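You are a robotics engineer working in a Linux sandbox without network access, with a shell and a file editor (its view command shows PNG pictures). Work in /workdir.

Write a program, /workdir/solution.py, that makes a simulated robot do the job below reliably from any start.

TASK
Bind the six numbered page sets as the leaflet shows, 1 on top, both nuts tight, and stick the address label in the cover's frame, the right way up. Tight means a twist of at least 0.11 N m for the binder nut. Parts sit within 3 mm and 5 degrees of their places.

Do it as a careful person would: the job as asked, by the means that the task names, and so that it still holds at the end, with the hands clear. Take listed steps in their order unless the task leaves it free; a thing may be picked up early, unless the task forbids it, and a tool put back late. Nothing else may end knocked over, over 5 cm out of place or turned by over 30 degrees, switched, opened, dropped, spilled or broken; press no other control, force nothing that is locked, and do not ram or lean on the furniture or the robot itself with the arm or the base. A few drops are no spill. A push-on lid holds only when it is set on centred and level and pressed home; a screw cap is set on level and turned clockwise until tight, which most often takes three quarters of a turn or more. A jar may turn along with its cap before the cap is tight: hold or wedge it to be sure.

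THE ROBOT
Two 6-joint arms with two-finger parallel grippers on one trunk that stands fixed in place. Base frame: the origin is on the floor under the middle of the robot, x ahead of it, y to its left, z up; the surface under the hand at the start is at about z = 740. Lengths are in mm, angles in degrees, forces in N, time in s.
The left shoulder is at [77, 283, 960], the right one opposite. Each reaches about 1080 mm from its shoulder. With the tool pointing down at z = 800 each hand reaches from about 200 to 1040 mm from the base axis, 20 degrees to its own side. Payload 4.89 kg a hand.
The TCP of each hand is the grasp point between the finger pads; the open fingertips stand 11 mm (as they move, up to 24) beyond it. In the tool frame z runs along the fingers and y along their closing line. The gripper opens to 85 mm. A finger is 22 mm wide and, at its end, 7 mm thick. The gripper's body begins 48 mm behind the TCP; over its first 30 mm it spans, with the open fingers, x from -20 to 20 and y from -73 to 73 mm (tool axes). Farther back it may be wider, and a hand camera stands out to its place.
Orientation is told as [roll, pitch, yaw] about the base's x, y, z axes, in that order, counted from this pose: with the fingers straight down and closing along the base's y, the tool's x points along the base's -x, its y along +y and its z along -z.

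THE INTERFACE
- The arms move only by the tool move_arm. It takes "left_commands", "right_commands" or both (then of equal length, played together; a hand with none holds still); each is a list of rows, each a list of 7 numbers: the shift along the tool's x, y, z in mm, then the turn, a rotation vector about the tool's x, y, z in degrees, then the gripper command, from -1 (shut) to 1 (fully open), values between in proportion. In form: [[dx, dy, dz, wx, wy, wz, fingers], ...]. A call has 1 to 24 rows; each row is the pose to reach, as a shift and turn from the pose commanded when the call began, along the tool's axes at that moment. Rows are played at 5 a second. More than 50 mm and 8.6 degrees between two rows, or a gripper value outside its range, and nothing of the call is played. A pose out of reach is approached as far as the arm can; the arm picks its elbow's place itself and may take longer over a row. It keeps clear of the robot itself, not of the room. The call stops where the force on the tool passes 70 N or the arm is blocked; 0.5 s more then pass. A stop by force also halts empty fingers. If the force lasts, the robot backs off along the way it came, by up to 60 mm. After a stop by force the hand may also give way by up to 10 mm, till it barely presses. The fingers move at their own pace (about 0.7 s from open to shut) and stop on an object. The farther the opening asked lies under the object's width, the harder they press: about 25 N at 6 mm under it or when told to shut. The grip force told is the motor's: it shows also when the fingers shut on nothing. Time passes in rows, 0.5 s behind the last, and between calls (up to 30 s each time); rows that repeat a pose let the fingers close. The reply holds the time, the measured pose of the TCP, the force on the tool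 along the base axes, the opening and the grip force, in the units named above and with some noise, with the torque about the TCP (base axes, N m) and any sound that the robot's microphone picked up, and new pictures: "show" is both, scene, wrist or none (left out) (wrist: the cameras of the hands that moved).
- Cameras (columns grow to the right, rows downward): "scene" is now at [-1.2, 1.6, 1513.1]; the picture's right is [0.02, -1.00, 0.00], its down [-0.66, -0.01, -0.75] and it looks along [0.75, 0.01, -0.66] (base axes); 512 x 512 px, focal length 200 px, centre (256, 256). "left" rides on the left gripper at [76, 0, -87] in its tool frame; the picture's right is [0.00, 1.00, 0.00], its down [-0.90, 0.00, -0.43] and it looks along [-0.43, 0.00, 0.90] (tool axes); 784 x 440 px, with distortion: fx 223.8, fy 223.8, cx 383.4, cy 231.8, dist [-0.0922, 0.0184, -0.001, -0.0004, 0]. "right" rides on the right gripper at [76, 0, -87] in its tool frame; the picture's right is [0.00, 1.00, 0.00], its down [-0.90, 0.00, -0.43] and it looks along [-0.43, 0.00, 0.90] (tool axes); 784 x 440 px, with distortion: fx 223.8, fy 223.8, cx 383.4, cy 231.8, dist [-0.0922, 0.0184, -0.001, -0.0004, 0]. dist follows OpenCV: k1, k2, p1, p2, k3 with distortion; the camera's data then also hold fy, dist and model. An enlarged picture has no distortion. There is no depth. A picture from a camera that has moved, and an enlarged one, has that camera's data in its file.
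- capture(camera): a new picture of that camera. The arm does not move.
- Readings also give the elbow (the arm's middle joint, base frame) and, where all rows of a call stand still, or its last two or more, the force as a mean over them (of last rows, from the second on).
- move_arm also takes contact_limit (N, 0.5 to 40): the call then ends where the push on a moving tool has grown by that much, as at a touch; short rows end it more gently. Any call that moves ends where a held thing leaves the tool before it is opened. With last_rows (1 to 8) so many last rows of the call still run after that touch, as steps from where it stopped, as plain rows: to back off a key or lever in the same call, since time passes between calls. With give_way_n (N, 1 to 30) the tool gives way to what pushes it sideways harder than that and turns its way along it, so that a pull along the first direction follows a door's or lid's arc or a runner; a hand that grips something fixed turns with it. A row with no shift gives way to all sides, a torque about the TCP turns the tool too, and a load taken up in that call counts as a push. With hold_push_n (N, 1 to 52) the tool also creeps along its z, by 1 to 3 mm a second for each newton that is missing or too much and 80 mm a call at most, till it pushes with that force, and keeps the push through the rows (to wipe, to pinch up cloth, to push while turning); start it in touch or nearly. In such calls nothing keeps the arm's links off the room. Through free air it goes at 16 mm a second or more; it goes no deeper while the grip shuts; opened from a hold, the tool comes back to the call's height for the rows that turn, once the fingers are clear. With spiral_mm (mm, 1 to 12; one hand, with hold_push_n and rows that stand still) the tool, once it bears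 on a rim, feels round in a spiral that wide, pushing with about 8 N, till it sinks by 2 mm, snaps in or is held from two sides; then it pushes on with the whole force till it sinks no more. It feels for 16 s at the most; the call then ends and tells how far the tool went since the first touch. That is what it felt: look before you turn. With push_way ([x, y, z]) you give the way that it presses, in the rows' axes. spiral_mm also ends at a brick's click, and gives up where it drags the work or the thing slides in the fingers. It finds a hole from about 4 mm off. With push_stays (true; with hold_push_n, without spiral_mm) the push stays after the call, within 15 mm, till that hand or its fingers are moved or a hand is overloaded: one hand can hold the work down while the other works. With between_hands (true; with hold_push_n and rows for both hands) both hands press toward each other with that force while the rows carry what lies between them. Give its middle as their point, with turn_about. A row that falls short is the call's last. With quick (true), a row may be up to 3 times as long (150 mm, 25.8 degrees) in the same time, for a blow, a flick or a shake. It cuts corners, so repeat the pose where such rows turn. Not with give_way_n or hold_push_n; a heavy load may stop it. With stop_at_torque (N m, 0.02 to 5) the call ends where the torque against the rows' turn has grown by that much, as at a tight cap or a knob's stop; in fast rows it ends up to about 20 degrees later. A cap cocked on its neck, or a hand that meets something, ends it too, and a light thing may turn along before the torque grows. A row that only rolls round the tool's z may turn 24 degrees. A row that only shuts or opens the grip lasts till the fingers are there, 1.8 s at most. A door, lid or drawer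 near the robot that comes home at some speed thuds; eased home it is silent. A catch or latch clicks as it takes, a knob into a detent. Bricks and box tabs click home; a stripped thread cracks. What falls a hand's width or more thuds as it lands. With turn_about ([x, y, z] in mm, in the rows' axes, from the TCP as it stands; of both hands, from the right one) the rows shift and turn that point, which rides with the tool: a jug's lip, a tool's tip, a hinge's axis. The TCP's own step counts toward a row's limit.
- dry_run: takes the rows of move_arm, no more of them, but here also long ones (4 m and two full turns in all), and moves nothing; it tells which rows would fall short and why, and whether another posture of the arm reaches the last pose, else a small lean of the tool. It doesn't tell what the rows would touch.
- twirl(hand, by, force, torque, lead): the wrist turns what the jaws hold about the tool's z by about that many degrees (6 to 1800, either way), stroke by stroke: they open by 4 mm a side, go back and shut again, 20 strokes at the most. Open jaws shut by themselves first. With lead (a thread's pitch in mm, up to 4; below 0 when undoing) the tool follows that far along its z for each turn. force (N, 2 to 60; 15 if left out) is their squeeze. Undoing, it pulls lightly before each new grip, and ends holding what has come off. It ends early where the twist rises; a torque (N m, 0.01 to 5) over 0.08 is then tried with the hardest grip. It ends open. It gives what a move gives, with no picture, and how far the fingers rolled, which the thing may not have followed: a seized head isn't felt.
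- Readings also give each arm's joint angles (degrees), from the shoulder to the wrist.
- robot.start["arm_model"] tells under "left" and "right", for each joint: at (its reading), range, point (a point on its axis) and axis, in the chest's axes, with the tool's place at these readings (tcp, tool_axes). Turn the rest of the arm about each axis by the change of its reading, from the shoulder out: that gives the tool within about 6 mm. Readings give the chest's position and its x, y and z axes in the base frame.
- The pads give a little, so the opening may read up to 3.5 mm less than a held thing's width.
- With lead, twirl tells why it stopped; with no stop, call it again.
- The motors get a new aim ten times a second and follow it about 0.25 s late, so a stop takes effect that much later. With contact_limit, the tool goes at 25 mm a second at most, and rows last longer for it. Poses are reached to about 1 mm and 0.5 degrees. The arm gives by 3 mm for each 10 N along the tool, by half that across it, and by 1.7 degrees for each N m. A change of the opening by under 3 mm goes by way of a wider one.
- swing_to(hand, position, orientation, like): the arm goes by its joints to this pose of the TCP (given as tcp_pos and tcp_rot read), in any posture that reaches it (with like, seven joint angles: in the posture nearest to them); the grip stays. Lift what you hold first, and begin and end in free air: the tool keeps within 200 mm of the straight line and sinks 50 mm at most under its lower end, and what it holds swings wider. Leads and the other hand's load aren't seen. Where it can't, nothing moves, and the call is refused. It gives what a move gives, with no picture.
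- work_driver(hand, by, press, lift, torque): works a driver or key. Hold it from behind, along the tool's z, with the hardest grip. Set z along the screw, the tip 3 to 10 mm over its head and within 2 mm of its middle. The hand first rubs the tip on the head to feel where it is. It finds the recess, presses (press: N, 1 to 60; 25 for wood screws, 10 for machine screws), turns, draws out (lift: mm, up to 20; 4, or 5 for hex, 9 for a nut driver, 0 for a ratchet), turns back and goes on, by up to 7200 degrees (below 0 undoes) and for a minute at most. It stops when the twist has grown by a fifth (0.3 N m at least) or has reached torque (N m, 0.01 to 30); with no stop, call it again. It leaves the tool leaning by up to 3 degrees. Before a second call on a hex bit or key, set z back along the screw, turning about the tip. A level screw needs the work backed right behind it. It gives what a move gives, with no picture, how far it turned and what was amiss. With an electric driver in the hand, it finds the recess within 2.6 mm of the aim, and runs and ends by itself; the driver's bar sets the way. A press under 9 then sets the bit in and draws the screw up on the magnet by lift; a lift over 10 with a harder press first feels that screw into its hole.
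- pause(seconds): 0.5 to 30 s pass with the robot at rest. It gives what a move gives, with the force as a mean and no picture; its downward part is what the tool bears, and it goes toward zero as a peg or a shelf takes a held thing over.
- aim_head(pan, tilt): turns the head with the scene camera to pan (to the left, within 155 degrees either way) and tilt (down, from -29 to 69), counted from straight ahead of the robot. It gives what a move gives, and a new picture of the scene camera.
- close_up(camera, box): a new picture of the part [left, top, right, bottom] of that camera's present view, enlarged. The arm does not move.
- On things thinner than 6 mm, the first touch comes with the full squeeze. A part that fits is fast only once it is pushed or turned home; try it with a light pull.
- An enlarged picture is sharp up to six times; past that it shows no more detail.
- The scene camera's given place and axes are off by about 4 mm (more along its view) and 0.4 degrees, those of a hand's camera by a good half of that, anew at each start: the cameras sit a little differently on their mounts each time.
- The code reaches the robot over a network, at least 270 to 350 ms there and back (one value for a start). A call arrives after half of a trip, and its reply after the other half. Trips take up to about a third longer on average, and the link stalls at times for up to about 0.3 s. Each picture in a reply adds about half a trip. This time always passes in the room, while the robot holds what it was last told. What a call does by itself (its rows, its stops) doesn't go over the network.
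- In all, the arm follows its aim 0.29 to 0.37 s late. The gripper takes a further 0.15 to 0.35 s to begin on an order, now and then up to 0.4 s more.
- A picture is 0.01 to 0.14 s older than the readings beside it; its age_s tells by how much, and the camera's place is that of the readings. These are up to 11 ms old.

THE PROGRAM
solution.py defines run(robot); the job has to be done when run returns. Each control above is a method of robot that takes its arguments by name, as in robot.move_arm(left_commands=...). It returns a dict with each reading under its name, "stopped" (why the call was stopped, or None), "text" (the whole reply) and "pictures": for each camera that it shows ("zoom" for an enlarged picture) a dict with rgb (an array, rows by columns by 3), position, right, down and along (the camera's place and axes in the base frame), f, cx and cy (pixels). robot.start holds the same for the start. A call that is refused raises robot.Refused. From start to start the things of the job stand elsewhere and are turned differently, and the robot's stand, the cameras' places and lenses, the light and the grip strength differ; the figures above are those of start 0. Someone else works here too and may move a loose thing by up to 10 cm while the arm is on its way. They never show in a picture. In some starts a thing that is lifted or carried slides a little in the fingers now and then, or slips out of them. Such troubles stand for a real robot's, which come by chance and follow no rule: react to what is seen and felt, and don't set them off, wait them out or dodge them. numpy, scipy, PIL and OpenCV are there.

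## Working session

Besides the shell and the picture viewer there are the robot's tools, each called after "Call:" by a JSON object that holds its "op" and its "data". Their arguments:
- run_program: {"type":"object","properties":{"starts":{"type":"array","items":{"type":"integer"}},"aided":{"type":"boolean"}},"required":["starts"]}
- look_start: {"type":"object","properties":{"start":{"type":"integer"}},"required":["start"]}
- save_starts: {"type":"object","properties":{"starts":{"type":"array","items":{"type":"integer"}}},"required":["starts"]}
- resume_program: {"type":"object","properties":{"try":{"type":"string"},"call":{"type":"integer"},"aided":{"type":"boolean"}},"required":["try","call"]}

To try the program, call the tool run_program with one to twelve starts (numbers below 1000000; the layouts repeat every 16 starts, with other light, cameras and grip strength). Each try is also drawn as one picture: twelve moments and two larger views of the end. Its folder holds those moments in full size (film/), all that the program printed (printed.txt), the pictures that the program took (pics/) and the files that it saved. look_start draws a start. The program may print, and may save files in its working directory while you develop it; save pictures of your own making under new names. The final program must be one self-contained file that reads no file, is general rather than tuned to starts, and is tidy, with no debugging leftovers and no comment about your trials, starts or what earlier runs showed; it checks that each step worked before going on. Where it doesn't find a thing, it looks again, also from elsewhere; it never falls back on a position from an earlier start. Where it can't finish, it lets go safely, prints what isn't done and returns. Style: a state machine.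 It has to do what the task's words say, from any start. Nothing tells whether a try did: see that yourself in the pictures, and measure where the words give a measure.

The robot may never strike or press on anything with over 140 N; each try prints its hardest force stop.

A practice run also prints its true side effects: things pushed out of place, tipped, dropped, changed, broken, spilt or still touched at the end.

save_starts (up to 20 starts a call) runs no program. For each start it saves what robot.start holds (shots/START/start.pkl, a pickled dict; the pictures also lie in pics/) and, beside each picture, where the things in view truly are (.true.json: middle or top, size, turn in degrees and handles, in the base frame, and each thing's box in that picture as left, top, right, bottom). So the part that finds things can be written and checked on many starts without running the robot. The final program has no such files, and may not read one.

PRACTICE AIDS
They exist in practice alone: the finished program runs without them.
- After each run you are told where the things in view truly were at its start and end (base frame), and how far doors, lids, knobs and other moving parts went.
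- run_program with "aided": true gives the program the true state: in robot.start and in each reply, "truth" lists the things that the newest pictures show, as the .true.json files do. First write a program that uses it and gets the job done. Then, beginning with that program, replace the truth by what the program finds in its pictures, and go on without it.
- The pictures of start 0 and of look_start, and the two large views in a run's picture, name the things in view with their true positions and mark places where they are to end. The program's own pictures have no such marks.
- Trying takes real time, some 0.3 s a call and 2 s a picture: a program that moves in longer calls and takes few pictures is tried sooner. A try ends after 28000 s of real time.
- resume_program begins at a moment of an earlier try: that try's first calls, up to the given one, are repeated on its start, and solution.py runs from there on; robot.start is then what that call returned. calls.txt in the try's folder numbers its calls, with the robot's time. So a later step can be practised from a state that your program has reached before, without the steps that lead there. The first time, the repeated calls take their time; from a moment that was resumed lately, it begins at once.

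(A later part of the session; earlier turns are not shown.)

```bash
cd /workdir; cat src/b_vision.py
```

```text
# ---------------------------------------------------------------- pictures

class Picture:
    """An undistorted picture as white-balanced log colours, with its camera's pose."""

    def __init__(self, data, camera, usual):
        self.camera = camera
        self.focal, self.centre = data["f"], vec(data["cx"], data["cy"])
        colours = log_colours(data)
        cast = (usual[2] - usual[0]) / 2
        self.colours = colours - np.float32([-cast, 0, cast]) - table_colour(colours, usual).mean()

    def flat(self, plane, a, b):
        """The colours at the points a, b of a plane, and whether the picture shows them."""
        points = plane.p + a[..., None] * plane.R[:, 0] + b[..., None] * plane.R[:, 1]
        local = (points - self.camera.p) @ self.camera.R
        pixels = self.centre - 0.5 + self.focal * local[..., :2] / local[..., 2:].clip(1)
        shown = ((pixels >= 0) & (pixels < self.colours.shape[1::-1])).all(axis=-1)
        colours = cv2.remap(self.colours, pixels.clip(-9, 9999).astype(np.float32), None,
                            cv2.INTER_LINEAR, borderMode=cv2.BORDER_REPLICATE)
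        return colours, shown

    def ray(self, point, origin, normal):
        """Where the line of sight through a point meets another plane."""
        way = point - self.camera.p
        return self.camera.p + way * ((origin - self.camera.p) @ normal) / (way @ normal)


def log_colours(data):
    return np.log(data["rgb"].astype(np.float32) + 10)


def table_like(colours):
    green = colours[..., 1] - (colours[..., 0] + colours[..., 2]) / 2
    return ((green - 0.06) / 0.1).clip(0, 1)


def table_colour(colours, usual=np.float32([4.2, 4.4, 4.2])):
    """The colour of the dark green table in a picture, or the usual one if too little of it shows."""
    table = colours[(table_like(colours) > 0.9) & (colours[..., 1] < usual[1] + 0.35)]
    return np.median(table, axis=0) if len(table) > 500 else usual


def untinted(colours):
    return ((0.35 - np.abs(colours[..., 2] - colours[..., 0])) / 0.2).clip(0, 1)


def pale_on_table(colours, res):
    table = table_like(colours)
    return (1 - table) * untinted(colours) * (colours[..., 0] / 0.35).clip(0, 1) - table


def grey_on_table(colours, res):
    table = table_like(colours)
    return (1 - table) * untinted(colours) - table


def bright(colours, res):
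    return (colours[..., 0] / 0.5 - 0.3).clip(0, 1)


def blue_on_orange(colours, res):
    return (colours[..., 2] - colours[..., 0]).clip(-0.5, 0.4)


def redness(colours, res):
    return colours[..., 0]


def spots(colours, res):
    """How much each point differs from the surface around it."""
    coded = (colours * 70 + 128).clip(0, 255).astype(np.uint8)
    around = (cv2.medianBlur(coded, int(7.5 / res) * 2 + 1) - np.float32(127.5)) / 70
    return np.linalg.norm(cv2.GaussianBlur(colours, (0, 0), 1) - around, axis=-1).clip(0, 0.4) / 0.4


def edges(colours, res):
    """The direction of the edges, as the cosine and sine of twice its angle; shadows count less."""
    tints = cv2.GaussianBlur(colours - 0.85 * colours.mean(axis=-1, keepdims=True), (0, 0), 1.3)
    along_b, along_a = np.gradient(tints, res, axis=(0, 1))
    doubled = ((along_a + 1j * along_b) ** 2).sum(axis=-1)
    strength = cv2.GaussianBlur((along_a ** 2 + along_b ** 2).sum(axis=-1), (0, 0), 0.7 / res)
    return np.dstack([doubled.real, doubled.imag]) / (strength[..., None] + 0.001)


def likeness(colours, colour):
    red = colours[..., 0] - colours[..., 1] - colour[0]
    blue = colours[..., 2] - colours[..., 1] - colour[1]
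    bright = colours.mean(axis=-1) - colour[2]
    return np.exp(-(red ** 2 + blue ** 2) / 0.03 - bright ** 2 / 0.5)


def rim(distance, width):
    """Weights that compare a band inside an outline with a band outside it."""
    return -distance * np.exp(-distance ** 2 / (2 * width ** 2))


def rectangle(a, b, half_a, half_b):
    return np.maximum(np.abs(a) - half_a, np.abs(b) - half_b)


def island(distance, shore):
    """Weights that compare all of a thing with the ground around it, leaving out its sides."""
    return (distance < 0) - 1.0 * ((distance > shore) & (distance < shore + 10))


def leaflet_foot(a, b):
    return rim(rectangle(a - 100, b, 100, 210), 12) * (a < 60)


def round_edge(offset, radius, width):
    """Weights for the edges that run round a centre, from each point's offset as a complex number."""
    doubled = np.exp(2j * np.angle(offset) - (abs(offset) - radius) ** 2 / (2 * width ** 2))
    return np.dstack([doubled.real, doubled.imag])


def nut_profile(a, b):
    return rim(np.minimum(rectangle(a - 2, b, 4.5, 11.5), rectangle(a + 2.5, b, 4, 5.5)), 2)


def frame_line(a, b):
    off = rectangle(a, b, 39.4, 56.4) / 1.2
    return (1 - off ** 2) * np.exp(-off ** 2 / 2)


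# What to look for: a feature of the colours, weights over the thing's outline,
# half the size of that pattern, and the size of a cell.
Shape = namedtuple("Shape", "feature weights half res")
BINDER = Shape(blue_on_orange, lambda a, b: rim(rectangle(a, b, 76, 107), 5), (90, 120), 3.0)
LEAFLET = Shape(pale_on_table, leaflet_foot, (60, 240), 6.0)
BAR = Shape(pale_on_table, lambda a, b: island(rectangle(a, b, 73, 8), 8), (92, 27), 2.0)
NUT = Shape(grey_on_table, lambda a, b: island(np.hypot(a, b) - 11, 7), (29, 29), 2.0)
BAR_ON_COVER = Shape(redness, lambda a, b: rim(rectangle(a, b, 75, 9), 1.5), (80, 14), 0.7)
LABEL = Shape(bright, lambda a, b: island(rectangle(a, b, 33, 49), 3), (47, 63), 3.0)
LABEL_EDGES = Shape(redness, lambda a, b: rim(rectangle(a, b, 34, 50), 1.0), (37, 53), 0.4)
FRAME = Shape(redness, frame_line, (44, 61), 0.4)
HOLE_PAIR = Shape(spots, lambda a, b: rim(np.hypot(a, np.abs(b) - POST_ASIDE) - 3.4, 1.0), (7, 47), 0.5)
HOLE = Shape(spots, lambda a, b: rim(np.hypot(a, b) - 3.4, 0.35), (8, 8), 0.15)
NUT_HOLE = Shape(spots, lambda a, b: rim(np.hypot(a, b) - 3.0, 0.4), (8, 8), 0.15)
NUT_COLLAR = Shape(edges, lambda a, b: round_edge(a + 1j * b, 6.0, 0.2), (9, 9), 0.2)
NUT_ON_RIM = Shape(grey_on_table, nut_profile, (12, 17), 0.5)

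Hit = namedtuple("Hit", "score pose")


def lying(sheet):
    """The shape of a sheet that lies flat, and so in brighter light than in the rack."""
    return Shape(lambda colours, res: likeness(colours, np.add(sheet.colour, (0, 0, 0.3))),
                 lambda a, b: rim(rectangle(a, b, SHEET_DEPTH / 2, 105.5), 2.5), (82, 113), 1.0)


def printed(picture, label):
    """The shape of the print on the label's far left part, as a picture shows it."""
    def weights(a, b):
        ink = picture.flat(label, a, b)[0][..., 0]
        part = rectangle(a - 14, b - 20, 19, 29) < 0
        return (ink - ink[part].mean()) * part

    return Shape(redness, weights, (36, 52), 0.4)


def grid(half, res):
    return np.meshgrid(*[np.arange(-n, n + 1) * res for n in np.ceil(np.array(half) / res)])


def summit(scores):
    """The highest cell of a map, to a fraction of a cell, counted from the map's middle."""
    row, column = np.unravel_index(scores.argmax(), scores.shape)
    place = []
    for line, k in ((scores[row], column), (scores[:, column], row)):
        bend = line[k - 1] - 2 * line[k] + line[k + 1] if 0 < k < len(line) - 1 else 0
        place.append(k - (len(line) - 1) / 2 + ((line[k - 1] - line[k + 1]) / (2 * bend) if bend else 0))
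    return vec(*place), (row, column)


def find(picture, shape, plane, reach, angles=(0,), count=1):
    """The best places for a shape that lies in a plane, within reach of the plane's origin."""
    half = np.max([np.abs(turn(Z, angle)[:2, :2]) @ shape.half for angle in angles], axis=0)
    colours, shown = picture.flat(plane, *grid(half + reach, shape.res))
    feature = shape.feature(colours, shape.res).astype(np.float32)
    feature[~shown] = np.median(feature)
    a, b = grid(half, shape.res)
    maps = []
    for angle in np.radians(angles):
        cos, sin = math.cos(angle), math.sin(angle)
        weights = shape.weights(a * cos + b * sin, b * cos - a * sin)
        weights /= np.where(weights > 0, weights.clip(0).sum(), (-weights).clip(0).sum())
        maps.append(cv2.matchTemplate(feature, weights.astype(np.float32), cv2.TM_CCORR))
    best, which = np.max(maps, axis=0), np.argmax(maps, axis=0)
    hits = []
    for _ in range(count):
        place, cell = summit(best)
        hits.append(Hit(float(best[cell]), plane @ level(*place * shape.res, 0, angles[which[cell]])))
        cv2.circle(best, (int(cell[1]), int(cell[0])), int(min(shape.half) / shape.res), -1.0, -1)
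    return hits


def span(limit, step):
    return np.arange(-limit, limit + step / 2, step)


def pair_pose(first, second, normal):
    """The pose midway between two holes or posts, with y from the first to the second."""
    along = (second - first) / norm(second - first)
    return Pose((first + second) / 2, np.column_stack([np.cross(along, normal), along, normal]))


def find_holes(picture, plane, reach, turned, sags=(0,)):
    """The pose of a part's two holes, which may sag below a plane, or None. Their spacing tells their distance."""
    hits = [find(picture, HOLE_PAIR, plane @ level(z=-sag), reach, span(turned, 1))[0] for sag in sags]
    rough = max(hits, key=lambda hit: hit.score).pose
    holes = [find(picture, HOLE, rough @ level(0, side * POST_ASIDE), 3.5)[0] for side in (-1, 1)]
    scale = 2 * POST_ASIDE / norm(holes[1].pose.p - holes[0].pose.p)
    if min(hole.score for hole in holes) > 0.25 and abs(scale - 1) < 0.07:
        eye = picture.camera.p
        return pair_pose(*[eye + scale * (hole.pose.p - eye) for hole in holes], plane.R[:, 2])
    return None


def find_nut(picture, top):
    """How far a nut is tilted (0, 90 or 180), and its pose with x along a level axis; or None."""
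    NOTE("nut scores", *[find(picture, shape, top.moved(rise * Z), 7, angles)[0].score for shape, rise, angles in ((NUT_COLLAR, 0, (0,)), (NUT_HOLE, 0, (0,)), (NUT_ON_RIM, 4, span(180, 10)))])
    for tilt, shape, rise, angles, least in ((180, NUT_COLLAR, 0, (0,), 1.3), (0, NUT_HOLE, 0, (0,), 0.45),
                                             (90, NUT_ON_RIM, 4, span(180, 10), 1.45)):
        hit = find(picture, shape, top.moved(rise * Z), 7, angles)[0]
        if hit.score > least:
            return tilt, hit.pose
    return None


def tip_outline(picture, tip, width):
    """Weights for the edges of a post's upper end, as the camera sees it."""
    foot = complex(*tip.inverse().at(*picture.ray(tip.p - 6 * Z, tip.p, Z))[:2])

    def weights(a, b):
        share = ((a + 1j * b) / foot).real.clip(0, 1)
        return round_edge(a + 1j * b - share * foot, 2.5, width) * (share < 1)[..., None]

    return weights


def find_post_tips(picture, posts, reach):
    """The tips of the right and the left post, or None."""
    right, left = (tip_outline(picture, posts @ level(0, side * POST_ASIDE), 0.5) for side in (-1, 1))
    pair = Shape(edges, lambda a, b: right(a, b + POST_ASIDE) + left(a, b - POST_ASIDE), (8, 48), 0.3)
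    rough = find(picture, pair, posts, reach, span(reach / 8, 0.5))[0].pose
    guesses = [rough @ level(0, side * POST_ASIDE) for side in (-1, 1)]
    play = reach / 2 - 1
    tips = [find(picture, Shape(edges, tip_outline(picture, guess, 0.15), (7, 7), 0.15), guess, play)[0]
            for guess in guesses]
    NOTE("tips", tips[0].score, tips[1].score)
    if min(tip.score for tip in tips) > 1.4 and abs(norm(tips[1].pose.p - tips[0].pose.p) - 2 * POST_ASIDE) < 9:
        return [tip.pose.p for tip in tips]
    return None


def tab_map(picture, rack, sheet, slot, a, b):
    """How well a sheet's tab, or the cover's upper edge, shows over a slot, were the rack shifted by a, b."""
    tab = sheet.tab_aside is not None
    height = FIRST_SLOT_TOP + slot * SLOT_RISE + (TAB_HEIGHT / 2 if tab else -6)
    plane = rack.at_height(height) @ level(slot * SLOT_PITCH, sheet.tab_aside if tab else 0)
    colours, shown = picture.flat(plane, a, b)
    match = np.float32(likeness(colours, sheet.colour) * shown)
    return cv2.GaussianBlur(match, (0, 0), 4, sigmaY=5, borderType=cv2.BORDER_CONSTANT)


def find_slot(picture, rack, sheet, slots):
    """The hindmost of these slots over which a sheet shows, or None."""
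    NOTE("slots", slots, np.array([tab_map(picture, rack, sheet, slot, *grid((12, 14), 2.0)).max() for slot in slots]))
    return max((slot for slot in slots if tab_map(picture, rack, sheet, slot, *grid((12, 14), 2.0)).max() > 0.3),
               default=None)


def find_rack(picture, around, reach):
    """The pose of the rack's first slot and the slot of each sheet, read from the tabs; or None."""
    res = 2.0
    a, b = grid(reach, res)
    maps = np.array([[tab_map(picture, around, sheet, slot, a, b) for slot in range(len(SHEETS))] for sheet in SHEETS])
    _, (row, column) = summit(np.log(maps.max(axis=1) + 0.02).sum(axis=0))
    scores = maps[:, :, row, column]
    slots = [int(slot) for slot in scores[:-1].argmax(axis=1)]
    slots += [slot for slot in range(len(SHEETS)) if slot not in slots]
    if len(slots) != len(SHEETS) or scores[range(len(SHEETS)), slots].min() < 0.12:
        return None
    near = np.hypot(a - a[row, column], b - b[row, column]) < 12
    model = np.array([(slot * SLOT_PITCH, sheet.tab_aside) for sheet, slot in zip(SHEETS[:-1], slots)])
    seen = model + [summit(maps[k, slot] * near)[0] * res for k, slot in enumerate(slots[:-1])]
    fit = least_squares(lambda v: (model @ turn(Z, v[2])[:2, :2].T + v[:2] - seen).ravel(),
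                        [a[row, column], b[row, column], 0], loss="soft_l1").x
    return around @ level(fit[0], fit[1], 0, fit[2]), slots


def fit_mount(sightings, posts):
    """A hand camera's offset on its mount and the posts' pose from views of their tips, or None if these disagree."""
    def unpack(v):
        return Pose(v[:3], turn(v[3:6], 1)), posts @ level(v[6], v[7], 0, v[8])

    def misfit(v):
        mount, true_posts = unpack(v)
        errors = []
        for camera, tips in sightings:
            true_camera = camera @ mount
            for side, tip in zip((-1, 1), tips):
                way = true_camera.R @ camera.R.T @ (tip - camera.p)
                seen = true_camera.p + way * (POST_RIM - true_camera.p[2]) / way[2]
                errors += list((seen - true_posts.at(0, side * POST_ASIDE, 0))[:2] / 0.15)
        return np.r_[errors, v[:3] / (2, 2, 4), v[3:6] / 0.25]

    fit = least_squares(misfit, np.zeros(9))
    return unpack(fit.x) if np.abs(fit.fun[:-6]).max() < 7 else None
```

```bash
cd /workdir; ls runs | tail -15; cat dev/nutlog.py dev/lablog.py; grep -h "SETBACK" runs/051*/log.txt; grep -H "# tabs" runs/051*/log.txt
```

```text
050_start215
050_start218
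050_start225
051_start228
051_start229
051_start230
051_start231
051_start232
051_start233
051_start234
051_start235
051_start236
051_start240
051_start241
051_start242
import sys,re
run=sys.argv[1]; lim=int(sys.argv[2]) if len(sys.argv)>2 else 60; skip=int(sys.argv[3]) if len(sys.argv)>3 else 0
nuts={}; out=[]; hand=None
for l in open('/workdir/runs/%s/log.txt'%run):
    m=re.match(r'\s+T binder nut \(([-\d.]+), ([-\d.]+), ([-\d.]+)\) ([-\d.]+)',l)
    if m and float(m[3])>830 and float(m[3])<841: nuts[round(float(m[2])/40+0.0)]=(float(m[1]),float(m[2]),float(m[4]))
    m=re.match(r'(\d+) \S+ ([lr]) \d+ \[(.*?)\] \[(.*?)\] F \[(.*?)\] T \[(.*?)\] w (\S+)',l)
    if m: hand=(m[1],m[2],eval(m[3]),eval(m[4]),eval(m[5]),float(m[7]))
    if l.startswith('== turn') or l.startswith('== finish'): out.append(l.strip())
    if '# creep' in l or re.search('# probe -?1 ',l):
        p=l.split(); y=hand[2][1]
        ks=sorted(nuts,key=lambda k:abs(nuts[k][1]-y)); n=nuts[ks[0]]; o=nuts[ks[-1]]
        out.append('%s %s s%s %7.1f tw %5.2f hand %6.1f nut %5.0f rel %5.1f w %.1f F %s  n %s,%s other %s'%(hand[0],hand[1],p[2],float(p[3]),float(p[4]),hand[3][2],n[2],(hand[3][2]-n[2])%360,hand[5],hand[4],n[0],n[1],o))
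print('\n'.join(out[skip:skip+lim]))
import sys,re,glob
for run in sorted(glob.glob('/workdir/runs/'+sys.argv[1])):
    on=False; lab=cov=None; out=[]; ff=None
    def flush(tag):
        if lab and cov: out.append('%s(%+d,%+d,%+d)'%(tag,lab[0]-cov[0]+16,lab[1]-cov[1],lab[2]-cov[2]))
    tag=None
    for l in open(run+'/log.txt'):
        if l.startswith('== lay_label'): on=True
        m=re.match(r'\s+T (address label|front cover) \(([-\d.]+), ([-\d.]+), ([-\d.]+)\) ([-\d.]+)',l)
        if m:
            v=(float(m[2]),float(m[3]),float(m[5]))
            if m[1][0]=='a': lab=v
            else: cov=v
        m=re.match(r'(\d+) \S+ ([lr]) (\d+) ',l)
        if on and m:
            if tag: flush(tag)
            tag=m[2]+m[3]
        if on and '# end' in l: out.append(l.strip()[2:]); break
    print(run[-11:],' '.join(out[-17:-11]+out[-11:-1:2]+out[-1:]))
!! SETBACK pick_nut the nut is not between the fingers
!! SETBACK press_label the left arm fell short
!! SETBACK pick_nut the nut is not between the fingers
runs/051_start228/log.txt:   # tabs [0.54 0.48 0.56 0.35 0.58 0.49 0.5 ]
runs/051_start229/log.txt:   # tabs [0.52 0.47 0.56 0.35 0.55 0.46 0.47]
runs/051_start230/log.txt:   # tabs [0.5  0.49 0.56 0.32 0.51 0.44 0.53]
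runs/051_start231/log.txt:   # tabs [0.56 0.51 0.59 0.36 0.61 0.48 0.49]
runs/051_start232/log.txt:   # tabs [0.56 0.48 0.57 0.33 0.57 0.49 0.5 ]
runs/051_start233/log.txt:   # tabs [0.54 0.46 0.55 0.33 0.54 0.51 0.51]
runs/051_start234/log.txt:   # tabs [0.49 0.44 0.56 0.31 0.49 0.45 0.45]
runs/051_start235/log.txt:   # tabs [0.52 0.48 0.57 0.34 0.58 0.46 0.51]
runs/051_start236/log.txt:   # tabs [0.55 0.46 0.57 0.33 0.55 0.47 0.47]
runs/051_start240/log.txt:   # tabs [0.56 0.49 0.56 0.38 0.59 0.51 0.52]
runs/051_start241/log.txt:   # tabs [0.53 0.49 0.55 0.36 0.57 0.48 0.53]
runs/051_start242/log.txt:   # tabs [0.56 0.48 0.57 0.34 0.56 0.49 0.49]
```

```bash
cd /workdir; grep -n -B25 -A25 "SETBACK press_label" runs/051_start235/log.txt | cut -c1-220
```

```text
1256-620 1177.3 close_up left [810.9, -34.3, 926.6] [9.1, 15.1, -179.7]
1257-   # print 1.278 [-0.78  0.84  1.5 ] 0.5
1258-621 1179.6 r 1 [798.2, -91.8, 838.2] [-71.9, -0.1, 87.3] F [0.0, 0.4, -0.5] T [0.01, -0.03, 0.05] w 0.4 17.3 
1259-      T address label (841.0, -48.0, 828.0) -92.0 12 [819.0, 836.0]
1260-622 1180.9 pause 
1261-623 1180.9 close_up left [810.9, -34.3, 926.6] [9.1, 15.1, -179.7]
1262-   # print 1.272 [0.7  0.32 1.5 ] 0.0
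1263-624 1184.9 l 10 [848.3, -30.6, 860.0] [12.1, 0.0, -121.1] F [-0.1, -0.7, -1.0] T [0.02, -0.02, 0.03] w 0.1 20.3 
1264-625 1187.3 l 8 [848.7, -29.6, 845.9] [12.1, -0.1, -121.1] F [0.1, -0.4, 1.4] T [0.06, -0.03, -0.03] w 0.1 20.4 stopped in row 7 (left hand): the force on the tool changed by as much as was asked; the commanded pose 
1265-      T address label (841.0, -48.0, 828.0) -92.0 14 [819.0, 836.0]
1266-626 1189.8 l 8 [848.9, -29.7, 845.1] [12.5, -0.3, -121.3] F [-4.4, 2.4, 19.1] T [-0.13, 0.2, -0.08] w 0.1 15.0 
1267-      T blue page set (847.0, -49.0, 806.0) -92.0 0 [805.0, 808.0]
1268-      T address label (841.0, -49.0, 827.0) -92.0 14 [819.0, 835.0]
1269-627 1191.5 r 2 [798.6, -91.3, 838.4] [-71.7, 0.4, 87.1] F [2.4, 2.2, 0.5] T [0.01, 0.01, 0.04] w 4.9 0.5 
1270-      T orange page set (847.0, -49.0, 813.0) -92.0 0 [812.0, 815.0]
1271-      T address label (841.0, -49.0, 829.0) -92.0 2 [819.0, 839.0]
1272-      T clamp bar (917.0, -52.0, 823.0) 88.0 0 [819.0, 828.0]
1273-628 1197.3 r 24 [786.2, -117.5, 839.0] [-71.7, -0.1, 87.1] F [0.1, -0.2, 0.0] T [-0.01, -0.01, 0.01] w 4.9 0.1 
1274-      T address label (841.0, -49.0, 820.0) -92.0 1 [819.0, 820.0]
1275-      T clamp bar (918.0, -52.0, 823.0) 88.0 0 [819.0, 828.0]
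1276-      T binder nut (917.0, -91.0, 834.0) -123.0 0 [828.0, 841.0]
1277-629 1200.1 r 5 [691.6, -212.8, 930.6] [-71.8, -0.1, 87.2] F [0.8, 0.3, -0.9] T [-0.02, -0.02, 0.01] w 4.9 0.0 
1278-== press_label after call 629
1279-630 1201.2 l 1 [848.4, -30.0, 843.5] [12.0, 0.0, -121.1] F [0.7, -0.1, 0.4] T [0.0, 0.0, 0.02] w 0.1 20.0 
1280-      T address label (841.0, -49.0, 819.0) -92.0 0 [819.0, 820.0]
1281:!! SETBACK press_label the left arm fell short
1282-== recover after call 630
1283-631 1203.0 pause 
1284-632 1205.8 l 9 [840.7, -24.9, 958.1] [12.0, 0.0, -121.1] F [0.0, 0.2, 1.1] T [0.01, 0.01, -0.01] w 0.1 20.7 
1285-633 1209.4 r 9 [648.1, -210.8, 1013.0] [-71.8, -0.1, 87.2] F [0.0, -0.4, -0.2] T [0.03, 0.0, -0.03] w 4.9 0.1 
1286-== press_label after call 633
1287-634 1210.5 l 1 [840.7, -24.9, 973.2] [12.1, 0.0, -121.1] F [-0.2, 0.2, 0.4] T [0.0, 0.02, -0.01] w 0.1 19.9 
1288-635 1213.4 l 10 [818.0, -28.3, 845.8] [12.0, -0.1, -120.6] F [0.1, 0.0, 0.4] T [0.01, -0.02, 0.0] w 0.1 20.4 
1289-636 1216.7 l 12 [867.2, -31.1, 843.6] [11.8, -0.1, -120.6] F [-3.8, 0.4, 7.0] T [0.01, 0.11, 0.0] w 0.1 20.9 
1290-      T red page set (848.0, -49.0, 816.0) -92.0 0 [815.0, 817.0]
1291-      T orange page set (848.0, -49.0, 814.0) -92.0 0 [812.0, 815.0]
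1292-      T yellow page set (848.0, -48.0, 811.0) -92.0 0 [810.0, 812.0]
1293-      T blue page set (848.0, -49.0, 806.0) -92.0 0 [805.0, 808.0]
1294-      T front cover (857.0, -49.0, 818.0) -92.0 0 [817.0, 819.0]
1295-      T address label (842.0, -49.0, 819.0) -92.0 0 [819.0, 820.0]
1296-      T binder nut (918.0, -91.0, 834.0) -123.0 0 [828.0, 841.0]
1297-      T binder nut (920.0, -11.0, 834.0) 66.0 0 [828.0, 841.0]
1298-      T post binder (857.0, -49.0, 818.0) -92.0 0 [800.0, 836.0]
1299-637 1217.9 l 1 [868.9, -29.4, 854.6] [12.0, -0.1, -120.6] F [0.3, -0.3, -0.2] T [0.03, 0.02, 0.0] w 0.1 19.8 
1300-      T blue page set (848.0, -49.0, 807.0) -92.0 0 [805.0, 808.0]
1301-638 1219.9 l 5 [816.9, -49.2, 845.7] [12.0, 0.0, -121.1] F [-0.5, -0.1, 0.3] T [0.01, 0.01, 0.01] w 0.1 20.2 
1302-639 1223.2 l 12 [866.6, -50.9, 843.4] [11.9, -0.1, -121.2] F [-3.8, 0.3, 6.6] T [0.02, 0.01, -0.02] w 0.1 20.2 
1303-      T green page set (848.0, -49.0, 809.0) -92.0 0 [808.0, 810.0]
1304-      T clamp bar (919.0, -52.0, 823.0) 88.0 0 [819.0, 828.0]
1305-640 1224.5 l 1 [866.9, -51.7, 853.9] [12.0, 0.0, -121.1] F [0.0, 0.2, -0.2] T [0.04, 0.01, 0.02] w 0.1 19.9 
1306-      T clamp bar (919.0, -52.0, 824.0) 88.0 0 [819.0, 828.0]
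```

```bash
cd /workdir; grep -H "# slots" runs/0*/log.txt | cut -c1-200 | tail -40; for r in runs/051*; do grep -m1 -A1 "== press_label" $r/log.txt | tail -1 | cut -c1-120; grep -B25 -m1 "== press_label" $r/log.txt | grep " l 8 " | tail -1 | cut -c1-140; done
```

```text
runs/050_start213/log.txt:   # slots [0.01 0.01 0.01 0.25 0.01 0.   0.  ]
runs/050_start214/log.txt:   # slots [0.01 0.01 0.01 0.47 0.01 0.   0.01]
runs/050_start214/log.txt:   # slots [0.08 0.45 0.08 0.09 0.09 0.13 0.04]
runs/050_start214/log.txt:   # slots [0.01 0.01 0.01 0.01 0.52 0.   0.12]
runs/050_start214/log.txt:   # slots [0. 0. 0. 0. 0. 0. 0.]
runs/050_start214/log.txt:   # slots [0. 0. 0. 0. 0. 0. 0.]
runs/050_start214/log.txt:   # slots [0. 0. 0. 0. 0. 0. 0.]
runs/050_start214/log.txt:   # slots [0. 0. 0. 0. 0. 0. 0.]
runs/050_start214/log.txt:   # slots [0.01 0.   0.   0.   0.   0.   0.  ]
runs/050_start214/log.txt:   # slots [0. 0. 0. 0. 0. 0. 0.]
runs/050_start214/log.txt:   # slots [0. 0. 0. 0. 0. 0. 0.]
runs/050_start214/log.txt:   # slots [0. 0. 0. 0. 0. 0. 0.]
runs/050_start214/log.txt:   # slots [0. 0. 0. 0. 0. 0. 0.]
runs/050_start214/log.txt:   # slots [0. 0. 0. 0. 0. 0. 0.]
runs/050_start215/log.txt:   # slots [0.   0.01 0.01 0.46 0.01 0.   0.  ]
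runs/050_start215/log.txt:   # slots [0.2  0.07 0.07 0.07 0.07 0.17 0.  ]
runs/050_start215/log.txt:   # slots [0.2  0.07 0.06 0.07 0.21 0.25 0.  ]
runs/050_start215/log.txt:   # slots [0.2  0.07 0.06 0.07 0.21 0.25 0.  ]
runs/050_start215/log.txt:   # slots [0.19 0.07 0.06 0.07 0.22 0.25 0.  ]
runs/050_start215/log.txt:   # slots [0.19 0.07 0.06 0.07 0.21 0.25 0.  ]
runs/050_start218/log.txt:   # slots [0.01 0.01 0.1  0.02 0.02 0.   0.  ]
runs/050_start218/log.txt:   # slots [0.01 0.02 0.01 0.14 0.02 0.   0.  ]
runs/050_start218/log.txt:   # slots [0.01 0.01 0.1  0.02 0.02 0.   0.  ]
runs/050_start218/log.txt:   # slots [0.01 0.02 0.01 0.14 0.02 0.   0.  ]
runs/050_start218/log.txt:   # slots [0.01 0.01 0.1  0.02 0.02 0.   0.  ]
runs/050_start218/log.txt:   # slots [0.01 0.01 0.01 0.14 0.02 0.   0.  ]
runs/050_start218/log.txt:   # slots [0.01 0.01 0.1  0.02 0.02 0.   0.  ]
runs/050_start218/log.txt:   # slots [0.01 0.02 0.01 0.14 0.02 0.   0.  ]
runs/050_start218/log.txt:   # slots [0.01 0.01 0.09 0.02 0.02 0.   0.  ]
runs/050_start218/log.txt:   # slots [0.01 0.01 0.01 0.14 0.02 0.   0.  ]
runs/050_start225/log.txt:   # slots [0.01 0.01 0.07 0.01 0.01 0.   0.  ]
runs/050_start225/log.txt:   # slots [0.02 0.02 0.02 0.2  0.02 0.   0.  ]
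runs/050_start225/log.txt:   # slots [0.01 0.01 0.06 0.01 0.01 0.   0.  ]
runs/050_start225/log.txt:   # slots [0.02 0.02 0.02 0.2  0.02 0.   0.  ]
runs/050_start225/log.txt:   # slots [0.01 0.01 0.08 0.01 0.01 0.   0.  ]
runs/050_start225/log.txt:   # slots [0.02 0.02 0.02 0.2  0.02 0.   0.  ]
runs/050_start225/log.txt:   # slots [0.01 0.01 0.07 0.01 0.01 0.   0.  ]
runs/050_start225/log.txt:   # slots [0.02 0.02 0.02 0.2  0.02 0.   0.  ]
runs/050_start225/log.txt:   # slots [0.01 0.01 0.08 0.01 0.01 0.   0.  ]
runs/050_start225/log.txt:   # slots [0.02 0.02 0.02 0.2  0.02 0.   0.  ]
595 1168.3 l 1 [800.2, 18.7, 843.8] [12.1, 0.0, -119.9] F [-0.3, -0.2, 0.5] T [-0.01, -0.01, 0.01] w 0.0 33.9 
591 1157.4 l 8 [799.8, 20.3, 844.6] [12.6, -0.3, -120.0] F [-5.1, 2.0, 19.9] T [-0.16, 0.14, -0.07] w 0.0 32.3 
614 1204.5 l 1 [803.1, 21.7, 846.0] [12.4, 0.3, -119.7] F [-0.9, 0.8, 0.0] T [0.01, 0.01, 0.0] w 0.0 18.5 
610 1192.9 l 8 [802.6, 21.2, 844.5] [12.8, 0.0, -119.8] F [-3.8, 1.8, 20.1] T [-0.19, 0.13, -0.05] w 0.0 13.6 
642 1196.5 l 1 [800.4, 71.1, 845.8] [11.8, 0.0, -117.0] F [0.6, -0.6, 0.0] T [0.03, 0.0, -0.03] w 0.0 13.5 
638 1185.7 l 8 [800.0, 70.4, 844.4] [12.3, -0.2, -117.1] F [-3.6, 2.7, 20.8] T [-0.2, 0.17, -0.06] w 0.0 13.1 
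690 1346.8 l 1 [799.3, 71.4, 845.2] [12.3, -0.1, -117.1] F [0.4, -0.1, 0.0] T [0.01, 0.04, 0.02] w 0.0 23.0 
686 1335.1 l 8 [798.9, 71.7, 844.4] [12.7, -0.3, -117.1] F [-3.0, -0.3, 20.3] T [-0.21, 0.12, -0.05] w 0.0 21.9 
597 1156.1 l 1 [801.9, 69.2, 845.9] [12.3, -0.1, -117.0] F [0.1, 0.6, -0.7] T [0.0, -0.02, 0.0] w 0.0 26.1 
593 1143.7 l 8 [803.1, 69.4, 844.0] [12.9, -0.3, -117.1] F [-1.3, 1.2, 19.3] T [-0.15, 0.09, -0.02] w 0.0 25.6 
614 1138.5 l 1 [802.2, 22.8, 845.2] [12.0, 0.2, -119.5] F [0.7, 0.1, 0.5] T [-0.01, 0.02, -0.01] w 0.0 18.9 
610 1127.0 l 8 [803.0, 22.0, 844.2] [12.4, -0.1, -119.6] F [-4.1, 1.0, 18.8] T [-0.18, 0.13, -0.06] w 0.0 14.0 
603 1150.7 l 1 [799.4, -178.7, 843.2] [23.9, -0.1, -130.0] F [-0.5, -0.2, 0.4] T [-0.02, 0.0, 0.03] w 0.0 19.8 
599 1139.0 l 8 [799.2, -179.2, 844.0] [24.6, -0.3, -130.1] F [-2.6, 1.9, 19.8] T [-0.21, 0.05, -0.03] w 0.0 20.4 
630 1201.2 l 1 [848.4, -30.0, 843.5] [12.0, 0.0, -121.1] F [0.7, -0.1, 0.4] T [0.0, 0.0, 0.02] w 0.1 20.0 
626 1189.8 l 8 [848.9, -29.7, 845.1] [12.5, -0.3, -121.3] F [-4.4, 2.4, 19.1] T [-0.13, 0.2, -0.08] w 0.1 15.0 
685 1313.4 l 1 [799.2, 70.5, 845.5] [11.9, -0.1, -117.0] F [0.0, 0.6, -0.3] T [0.04, 0.01, -0.02] w 0.0 17.2 
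681 1301.6 l 8 [799.7, 71.0, 844.6] [12.4, -0.4, -117.1] F [-4.2, 1.7, 20.3] T [-0.21, 0.13, -0.04] w 0.0 16.9 
606 1175.0 l 1 [799.1, 18.8, 845.5] [11.9, -0.1, -120.1] F [0.5, -0.1, -0.3] T [-0.01, -0.02, -0.04] w 0.2 18.3 
602 1163.5 l 8 [799.6, 20.1, 844.3] [12.3, -0.4, -120.2] F [-2.5, 2.9, 19.5] T [-0.15, 0.16, -0.06] w 0.2 18.5 
665 1328.7 l 1 [848.9, 121.1, 844.8] [12.0, -0.1, -112.3] F [0.3, -0.8, 0.4] T [-0.03, -0.02, 0.01] w 0.2 20.0 
661 1316.8 l 8 [848.1, 119.4, 844.9] [12.4, -0.3, -112.5] F [-3.7, 0.8, 19.5] T [-0.18, 0.14, -0.06] w 0.2 19.2 
598 1164.4 l 1 [800.0, 69.1, 844.8] [12.1, -0.1, -116.8] F [-0.8, 1.4, 0.3] T [0.0, 0.0, 0.01] w 0.0 28.5 
594 1152.3 l 8 [800.7, 69.6, 844.8] [12.5, -0.3, -116.8] F [-3.8, 2.4, 19.7] T [-0.17, 0.16, -0.04] w 0.0 28.4 
```

```bash
cd /workdir; python3 dev/nutlog.py 051_start236 100 | cut -c1-150; python3 dev/lablog.py '051*' | cut -c1-260
```

```text
== turn_nut after call 239
305 r s-1  2157.5 tw  0.02 hand  -36.4 nut    55 rel 268.6 w 24.2 F (-1.2, 0.2, -0.1)  n 871.0,11.0 other (871.0, 11.0, 55.0)
309 r s-1  2160.0 tw  0.04 hand  -39.1 nut    53 rel 267.9 w 24.2 F (-1.0, -0.5, 0.2)  n 871.0,11.0 other (871.0, 11.0, 53.0)
316 r s-1  2165.0 tw  0.02 hand   90.8 nut    53 rel  37.8 w 23.5 F (-0.1, 0.1, 0.3)  n 871.0,11.0 other (871.0, 11.0, 53.0)
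321 r s-1  2189.7 tw  0.03 hand   66.0 nut    43 rel  23.0 w 21.8 F (-0.6, -0.4, 0.6)  n 872.0,11.0 other (872.0, 11.0, 43.0)
325 r s-1  2194.7 tw  0.04 hand   61.1 nut    38 rel  23.1 w 21.8 F (0.5, -0.2, -0.4)  n 872.0,11.0 other (872.0, 11.0, 38.0)
329 r s-1  2199.7 tw  0.07 hand   55.9 nut    33 rel  22.9 w 21.8 F (0.4, -0.2, 2.4)  n 871.0,11.0 other (871.0, 11.0, 33.0)
333 r s-1  2204.7 tw  0.05 hand   51.1 nut    29 rel  22.1 w 21.8 F (-0.3, -1.4, 0.8)  n 870.0,11.0 other (870.0, 11.0, 29.0)
337 r s-1  2209.7 tw  0.05 hand   46.1 nut    24 rel  22.1 w 22.4 F (-0.4, -0.9, -0.1)  n 871.0,11.0 other (871.0, 11.0, 24.0)
341 r s-1  2214.7 tw  0.08 hand   40.8 nut    19 rel  21.8 w 22.4 F (-0.7, -0.3, 1.5)  n 871.0,11.0 other (871.0, 11.0, 19.0)
345 r s-1  2219.7 tw  0.08 hand   36.1 nut    15 rel  21.1 w 22.4 F (-3.7, -0.2, 2.4)  n 871.0,11.0 other (871.0, 11.0, 15.0)
349 r s-1  2224.7 tw  0.09 hand   30.8 nut    10 rel  20.8 w 22.4 F (-0.8, -3.0, 0.2)  n 871.0,11.0 other (871.0, 11.0, 10.0)
353 r s-1  2229.7 tw  0.11 hand   25.9 nut     5 rel  20.9 w 22.4 F (-0.7, -3.4, -0.7)  n 871.0,11.0 other (871.0, 11.0, 5.0)
357 r s-1  2234.7 tw  0.13 hand   20.9 nut     0 rel  20.9 w 22.4 F (0.0, -1.6, 0.5)  n 871.0,11.0 other (871.0, 11.0, 0.0)
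361 r s-1  2239.7 tw  0.10 hand   15.8 nut    -1 rel  16.8 w 22.6 F (-0.4, -2.2, 0.5)  n 871.0,10.0 other (871.0, 10.0, -1.0)
365 r s-1  2244.7 tw  0.11 hand   10.9 nut    -2 rel  12.9 w 23.0 F (0.0, -3.7, 0.1)  n 871.0,10.0 other (871.0, 10.0, -2.0)
369 r s-1  2249.7 tw  0.13 hand    6.1 nut    -2 rel   8.1 w 23.4 F (0.0, -3.4, 0.0)  n 871.0,11.0 other (871.0, 11.0, -2.0)
== turn_nut after call 411
463 l s1  2194.9 tw  0.04 hand  -79.1 nut   123 rel 157.9 w 22.2 F (1.1, 2.7, 0.4)  n 870.0,89.0 other (870.0, 9.0, -1.0)
467 l s1  2199.9 tw  0.04 hand  -84.4 nut   118 rel 157.6 w 22.2 F (0.2, 2.8, 0.3)  n 870.0,89.0 other (870.0, 9.0, -1.0)
471 l s1  2204.9 tw  0.05 hand  -89.6 nut   113 rel 157.4 w 22.2 F (-1.4, 5.0, 0.4)  n 870.0,89.0 other (870.0, 9.0, -1.0)
476 l s1  2211.1 tw  0.05 hand  -95.1 nut   108 rel 156.9 w 22.2 F (-0.3, 2.9, 0.0)  n 870.0,89.0 other (870.0, 9.0, -1.0)
480 l s1  2216.1 tw  0.09 hand -100.3 nut   103 rel 156.7 w 22.6 F (1.8, 2.4, 0.2)  n 870.0,89.0 other (870.0, 9.0, -1.0)
484 l s1  2221.1 tw  0.07 hand -105.5 nut    98 rel 156.5 w 22.6 F (-1.6, 2.2, -0.5)  n 870.0,89.0 other (870.0, 9.0, -1.0)
488 l s1  2226.1 tw  0.12 hand -110.3 nut    94 rel 155.7 w 22.6 F (1.8, 2.3, 0.3)  n 870.0,89.0 other (870.0, 9.0, -1.0)
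492 l s1  2231.1 tw  0.11 hand -115.4 nut    89 rel 155.6 w 22.6 F (-0.1, 2.6, 0.3)  n 870.0,89.0 other (870.0, 9.0, -1.0)
496 l s1  2236.1 tw  0.12 hand -120.6 nut    86 rel 153.4 w 22.8 F (3.6, 2.2, -0.6)  n 870.0,89.0 other (869.0, 9.0, -1.0)
500 l s1  2241.1 tw  0.09 hand -125.8 nut    86 rel 148.2 w 23.3 F (-0.7, -0.8, -0.3)  n 870.0,89.0 other (869.0, 9.0, -1.0)
504 l s1  2246.1 tw  0.10 hand -130.9 nut    84 rel 145.1 w 23.4 F (-0.6, 0.6, 0.2)  n 870.0,89.0 other (868.0, 9.0, -3.0)
508 l s1  2250.0 tw  0.10 hand -134.9 nut    84 rel 141.1 w 23.4 F (-0.6, 0.3, -1.6)  n 870.0,89.0 other (868.0, 9.0, -3.0)
515 l s1  2255.0 tw  0.08 hand   85.4 nut    83 rel   2.4 w 23.9 F (1.0, -0.5, 0.5)  n 870.0,89.0 other (868.0, 9.0, -3.0)
519 l s1  2260.0 tw  0.07 hand   80.3 nut    83 rel 357.3 w 23.9 F (-0.5, 0.8, -0.5)  n 870.0,89.0 other (868.0, 9.0, -3.0)
523 l s1  2265.0 tw  0.01 hand   75.3 nut    83 rel 352.3 w 23.5 F (0.0, -0.6, 1.4)  n 870.0,89.0 other (868.0, 9.0, -3.0)
527 l s1  2270.0 tw -0.02 hand   69.8 nut    83 rel 346.8 w 23.4 F (-0.1, -0.1, 0.3)  n 870.0,89.0 other (868.0, 9.0, -3.0)
531 l s1  2275.0 tw -0.09 hand   64.9 nut    83 rel 341.9 w 22.8 F (-0.4, -0.4, -0.2)  n 870.0,89.0 other (868.0, 9.0, -3.0)
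535 l s1  2280.0 tw  0.11 hand   60.6 nut    83 rel 337.6 w 22.4 F (0.0, 0.5, 2.3)  n 870.0,89.0 other (868.0, 9.0, -3.0)
539 l s1  2285.0 tw  0.13 hand   55.4 nut    82 rel 333.4 w 22.9 F (2.7, -0.9, 2.3)  n 870.0,89.0 other (868.0, 9.0, -3.0)
543 l s1  2290.0 tw  0.11 hand   50.4 nut    82 rel 328.4 w 23.4 F (-0.2, 0.3, 0.1)  n 870.0,89.0 other (868.0, 9.0, -3.0)
547 l s1  2295.0 tw  0.10 hand   45.3 nut    81 rel 324.3 w 23.5 F (0.3, 0.8, 0.6)  n 870.0,89.0 other (868.0, 9.0, -3.0)
551 l s1  2300.0 tw  0.08 hand   40.3 nut    81 rel 319.3 w 24.1 F (-2.8, 1.6, 0.0)  n 870.0,89.0 other (868.0, 9.0, -3.0)
== turn_nut after call 558
563 l s-1  2254.7 tw  0.06 hand   36.0 nut    -3 rel  39.0 w 23.4 F (-3.9, 2.7, 0.3)  n 869.0,9.0 other (871.0, 89.0, 81.0)
567 l s-1  2259.7 tw  0.01 hand   30.4 nut    -3 rel  33.4 w 23.4 F (-3.4, 3.4, 1.5)  n 869.0,9.0 other (871.0, 89.0, 81.0)
571 l s-1  2264.7 tw -0.05 hand   25.3 nut    -2 rel  27.3 w 22.6 F (-1.7, 1.1, -0.4)  n 870.0,9.0 other (872.0, 89.0, 82.0)
575 l s-1  2269.7 tw  0.06 hand   20.7 nut    -2 rel  22.7 w 21.9 F (-1.3, -0.4, -0.8)  n 870.0,9.0 other (872.0, 89.0, 82.0)
579 l s-1  2274.7 tw  0.10 hand   16.0 nut    -5 rel  21.0 w 22.5 F (0.9, 2.2, -0.1)  n 870.0,9.0 other (872.0, 89.0, 81.0)
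583 l s-1  2279.7 tw  0.12 hand   10.8 nut   -10 rel  20.8 w 22.5 F (-1.7, 2.9, 0.2)  n 870.0,9.0 other (872.0, 89.0, 81.0)
587 l s-1  2284.7 tw  0.12 hand    6.0 nut   -14 rel  20.0 w 22.5 F (-1.4, 2.9, -0.2)  n 870.0,9.0 other (872.0, 89.0, 81.0)
591 l s-1  2289.7 tw  0.10 hand    0.5 nut   -14 rel  14.5 w 23.2 F (-0.7, 2.7, -0.1)  n 870.0,9.0 other (872.0, 89.0, 81.0)
== turn_nut after call 598
603 l s1  2305.0 tw  0.09 hand   85.3 nut    81 rel   4.3 w 24.2 F (2.3, -0.3, 1.0)  n 872.0,89.0 other (868.0, 9.0, -14.0)
607 l s1  2310.0 tw  0.07 hand   80.3 nut    81 rel 359.3 w 24.2 F (1.5, -1.4, -0.3)  n 869.0,89.0 other (868.0, 9.0, -14.0)
611 l s1  2315.0 tw  0.01 hand   75.4 nut    81 rel 354.4 w 23.6 F (0.2, -1.0, 0.2)  n 869.0,89.0 other (868.0, 9.0, -14.0)
615 l s1  2320.0 tw -0.01 hand   70.2 nut    81 rel 349.2 w 23.6 F (-0.6, -0.5, -0.1)  n 869.0,89.0 other (868.0, 9.0, -14.0)
619 l s1  2325.0 tw -0.07 hand   65.0 nut    82 rel 343.0 w 22.8 F (-1.0, 0.0, 0.0)  n 870.0,89.0 other (868.0, 9.0, -14.0)
623 l s1  2330.0 tw  0.06 hand   60.3 nut    82 rel 338.3 w 22.6 F (1.4, -1.0, 0.1)  n 870.0,89.0 other (867.0, 9.0, -14.0)
627 l s1  2335.0 tw  0.12 hand   55.5 nut    81 rel 334.5 w 22.6 F (0.5, -0.3, 0.0)  n 869.0,89.0 other (867.0, 9.0, -15.0)
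631 l s1  2340.0 tw  0.12 hand   50.6 nut    80 rel 330.6 w 23.0 F (-0.9, 0.1, -0.3)  n 869.0,89.0 other (867.0, 9.0, -15.0)
635 l s1  2345.0 tw  0.09 hand   45.5 nut    80 rel 325.5 w 23.5 F (-1.6, -0.6, 0.1)  n 869.0,89.0 other (867.0, 9.0, -15.0)
639 l s1  2350.0 tw  0.10 hand   40.3 nut    79 rel 321.3 w 23.5 F (-1.4, 0.2, -0.1)  n 870.0,89.0 other (867.0, 9.0, -15.0)
643 l s1  2355.0 tw  0.08 hand   35.2 nut    79 rel 316.2 w 24.1 F (0.0, 0.5, -0.9)  n 870.0,89.0 other (867.0, 9.0, -15.0)
== finish after call 703
51_start228 l1(+1,+0,-1) l4(+1,+0,-1) l12(+1,+0,-1) l1(+1,+0,-1) l5(+1,+0,-1) l12(+2,+0,-1) l1(+2,+0,-1) l12(+2,+0,+0) l5(+2,+0,+0) l1(+2,+0,+0) l12(+1,+0,-1) end 1.23 [ 0.87 -0.45  0.3 ] -1.0
51_start229 l1(+1,-1,+0) l4(+1,-1,+0) l12(+1,-1,+0) l1(+1,-1,+0) l5(+1,-1,+0) l12(+1,-1,+0) l1(+1,-1,+0) l12(+1,-1,+0) l5(+1,-1,+0) l1(+1,-1,+0) l12(+1,-1,+0) end 1.202 [ 1.36 -0.24  0.3 ] 0.5
51_start230 l1(+1,+0,+0) l4(+1,+0,+0) l12(+1,+0,+0) l1(+1,+0,+0) l5(+1,+0,+0) l12(+1,+0,+0) l1(+1,+0,+0) l12(+2,+0,+1) l5(+2,+0,+1) l1(+3,+0,+1) l12(+0,+0,+0) end 1.16 [ 0.23 -0.55  0.3 ] 0.0
51_start231 l1(+0,+0,+0) l4(+0,+0,+0) l12(+0,+0,+0) l1(+0,+0,+0) l5(+0,+0,+0) l12(+1,+0,+0) l1(+1,+0,+0) l12(+2,-1,+0) l5(+2,-1,+0) l1(+2,-1,+0) l12(+2,-1,+0) end 1.157 [ 0.58 -1.06  0.3 ] -0.5
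51_start232 l1(+1,+1,+0) l4(+1,+1,+0) l12(+1,+1,+0) l1(+1,+1,+0) l5(+1,+1,+0) l12(+2,+1,+0) l1(+2,+1,+0) l12(+3,+0,+0) l5(+3,+0,+0) l1(+3,+0,+0) l12(+3,+0,+1) end 1.141 [-0.06  0.65  0.3 ] -0.5
51_start233 l1(+0,-1,+0) l4(+0,-1,+0) l12(+0,-1,+1) l1(+0,-1,+1) l5(+0,-1,+1) l12(+1,-1,+1) l1(+1,-1,+1) l12(+1,-1,+1) l5(+1,-1,+1) l1(+1,-1,+1) l12(+1,-1,+1) end 1.266 [ 0.01 -0.37  0.3 ] 0.0
51_start234 l1(+0,-1,+0) l4(+0,-1,+0) l12(+0,-1,+0) l1(+0,-1,+0) l5(+0,-1,+0) l12(+0,-1,+1) l1(+0,-1,+1) l12(+0,+0,+0) l5(+0,+0,+0) l1(+0,+0,+0) l12(+0,+0,+0) end 1.222 [-0.26  0.01  0.3 ] 0.0
51_start235 l1(+2,+0,+0) l10(+2,+0,+0) l12(+1,+0,+0) l1(+1,+0,+0) l5(+1,+0,+0) l12(+1,+0,+0) l1(+1,+0,+0) l12(+3,+0,+0) l5(+3,+0,+0) l1(+3,+0,+0) l12(+3,-1,+0) end 1.24 [ 0.95 -0.37  0.3 ] -0.5
51_start236 l1(+2,+1,+0) l4(+2,+1,+0) l12(+2,+1,+0) l1(+2,+1,+0) l5(+2,+1,+0) l12(+2,+1,+0) l1(+2,+1,+0) l12(+2,+1,+0) l5(+2,+1,+0) l1(+3,+1,+0) l12(+3,+0,+0) end 1.166 [ 0.23 -0.15  0.3 ] -0.5
51_start240 l1(+2,+0,+0) l4(+2,+0,+0) l12(+2,+0,+0) l1(+2,+0,+0) l5(+2,+0,+0) l12(+0,+0,+0) l1(+0,+0,+0) l12(+0,+0,+0) l5(+0,+0,+0) l1(+1,-1,+0) l12(+0,-1,+0) end 1.221 [ 0.03 -0.9   0.3 ] 0.0
51_start241 l1(+2,+0,+0) l4(+2,+0,+0) l12(+4,+0,+0) l1(+4,+0,+0) l5(+4,+0,+0) l12(+4,+0,+0) l1(+4,+0,+0) l12(+4,+0,+0) l5(+4,+0,+0) l1(+4,-1,+0) l12(+5,-1,+0) end 1.257 [-0.38 -0.53  0.3 ] -0.5
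51_start242 l1(+1,+1,+0) l4(+1,+1,+0) l12(+1,+1,+0) l1(+1,+1,+0) l5(+1,+1,+0) l12(+2,+1,+0) l1(+2,+1,+0) l12(+2,+0,+0) l5(+2,+0,+0) l1(+2,+0,+1) l12(+2,+0,+1) end 1.199 [-0.03  0.69  0.3 ] 0.0
```

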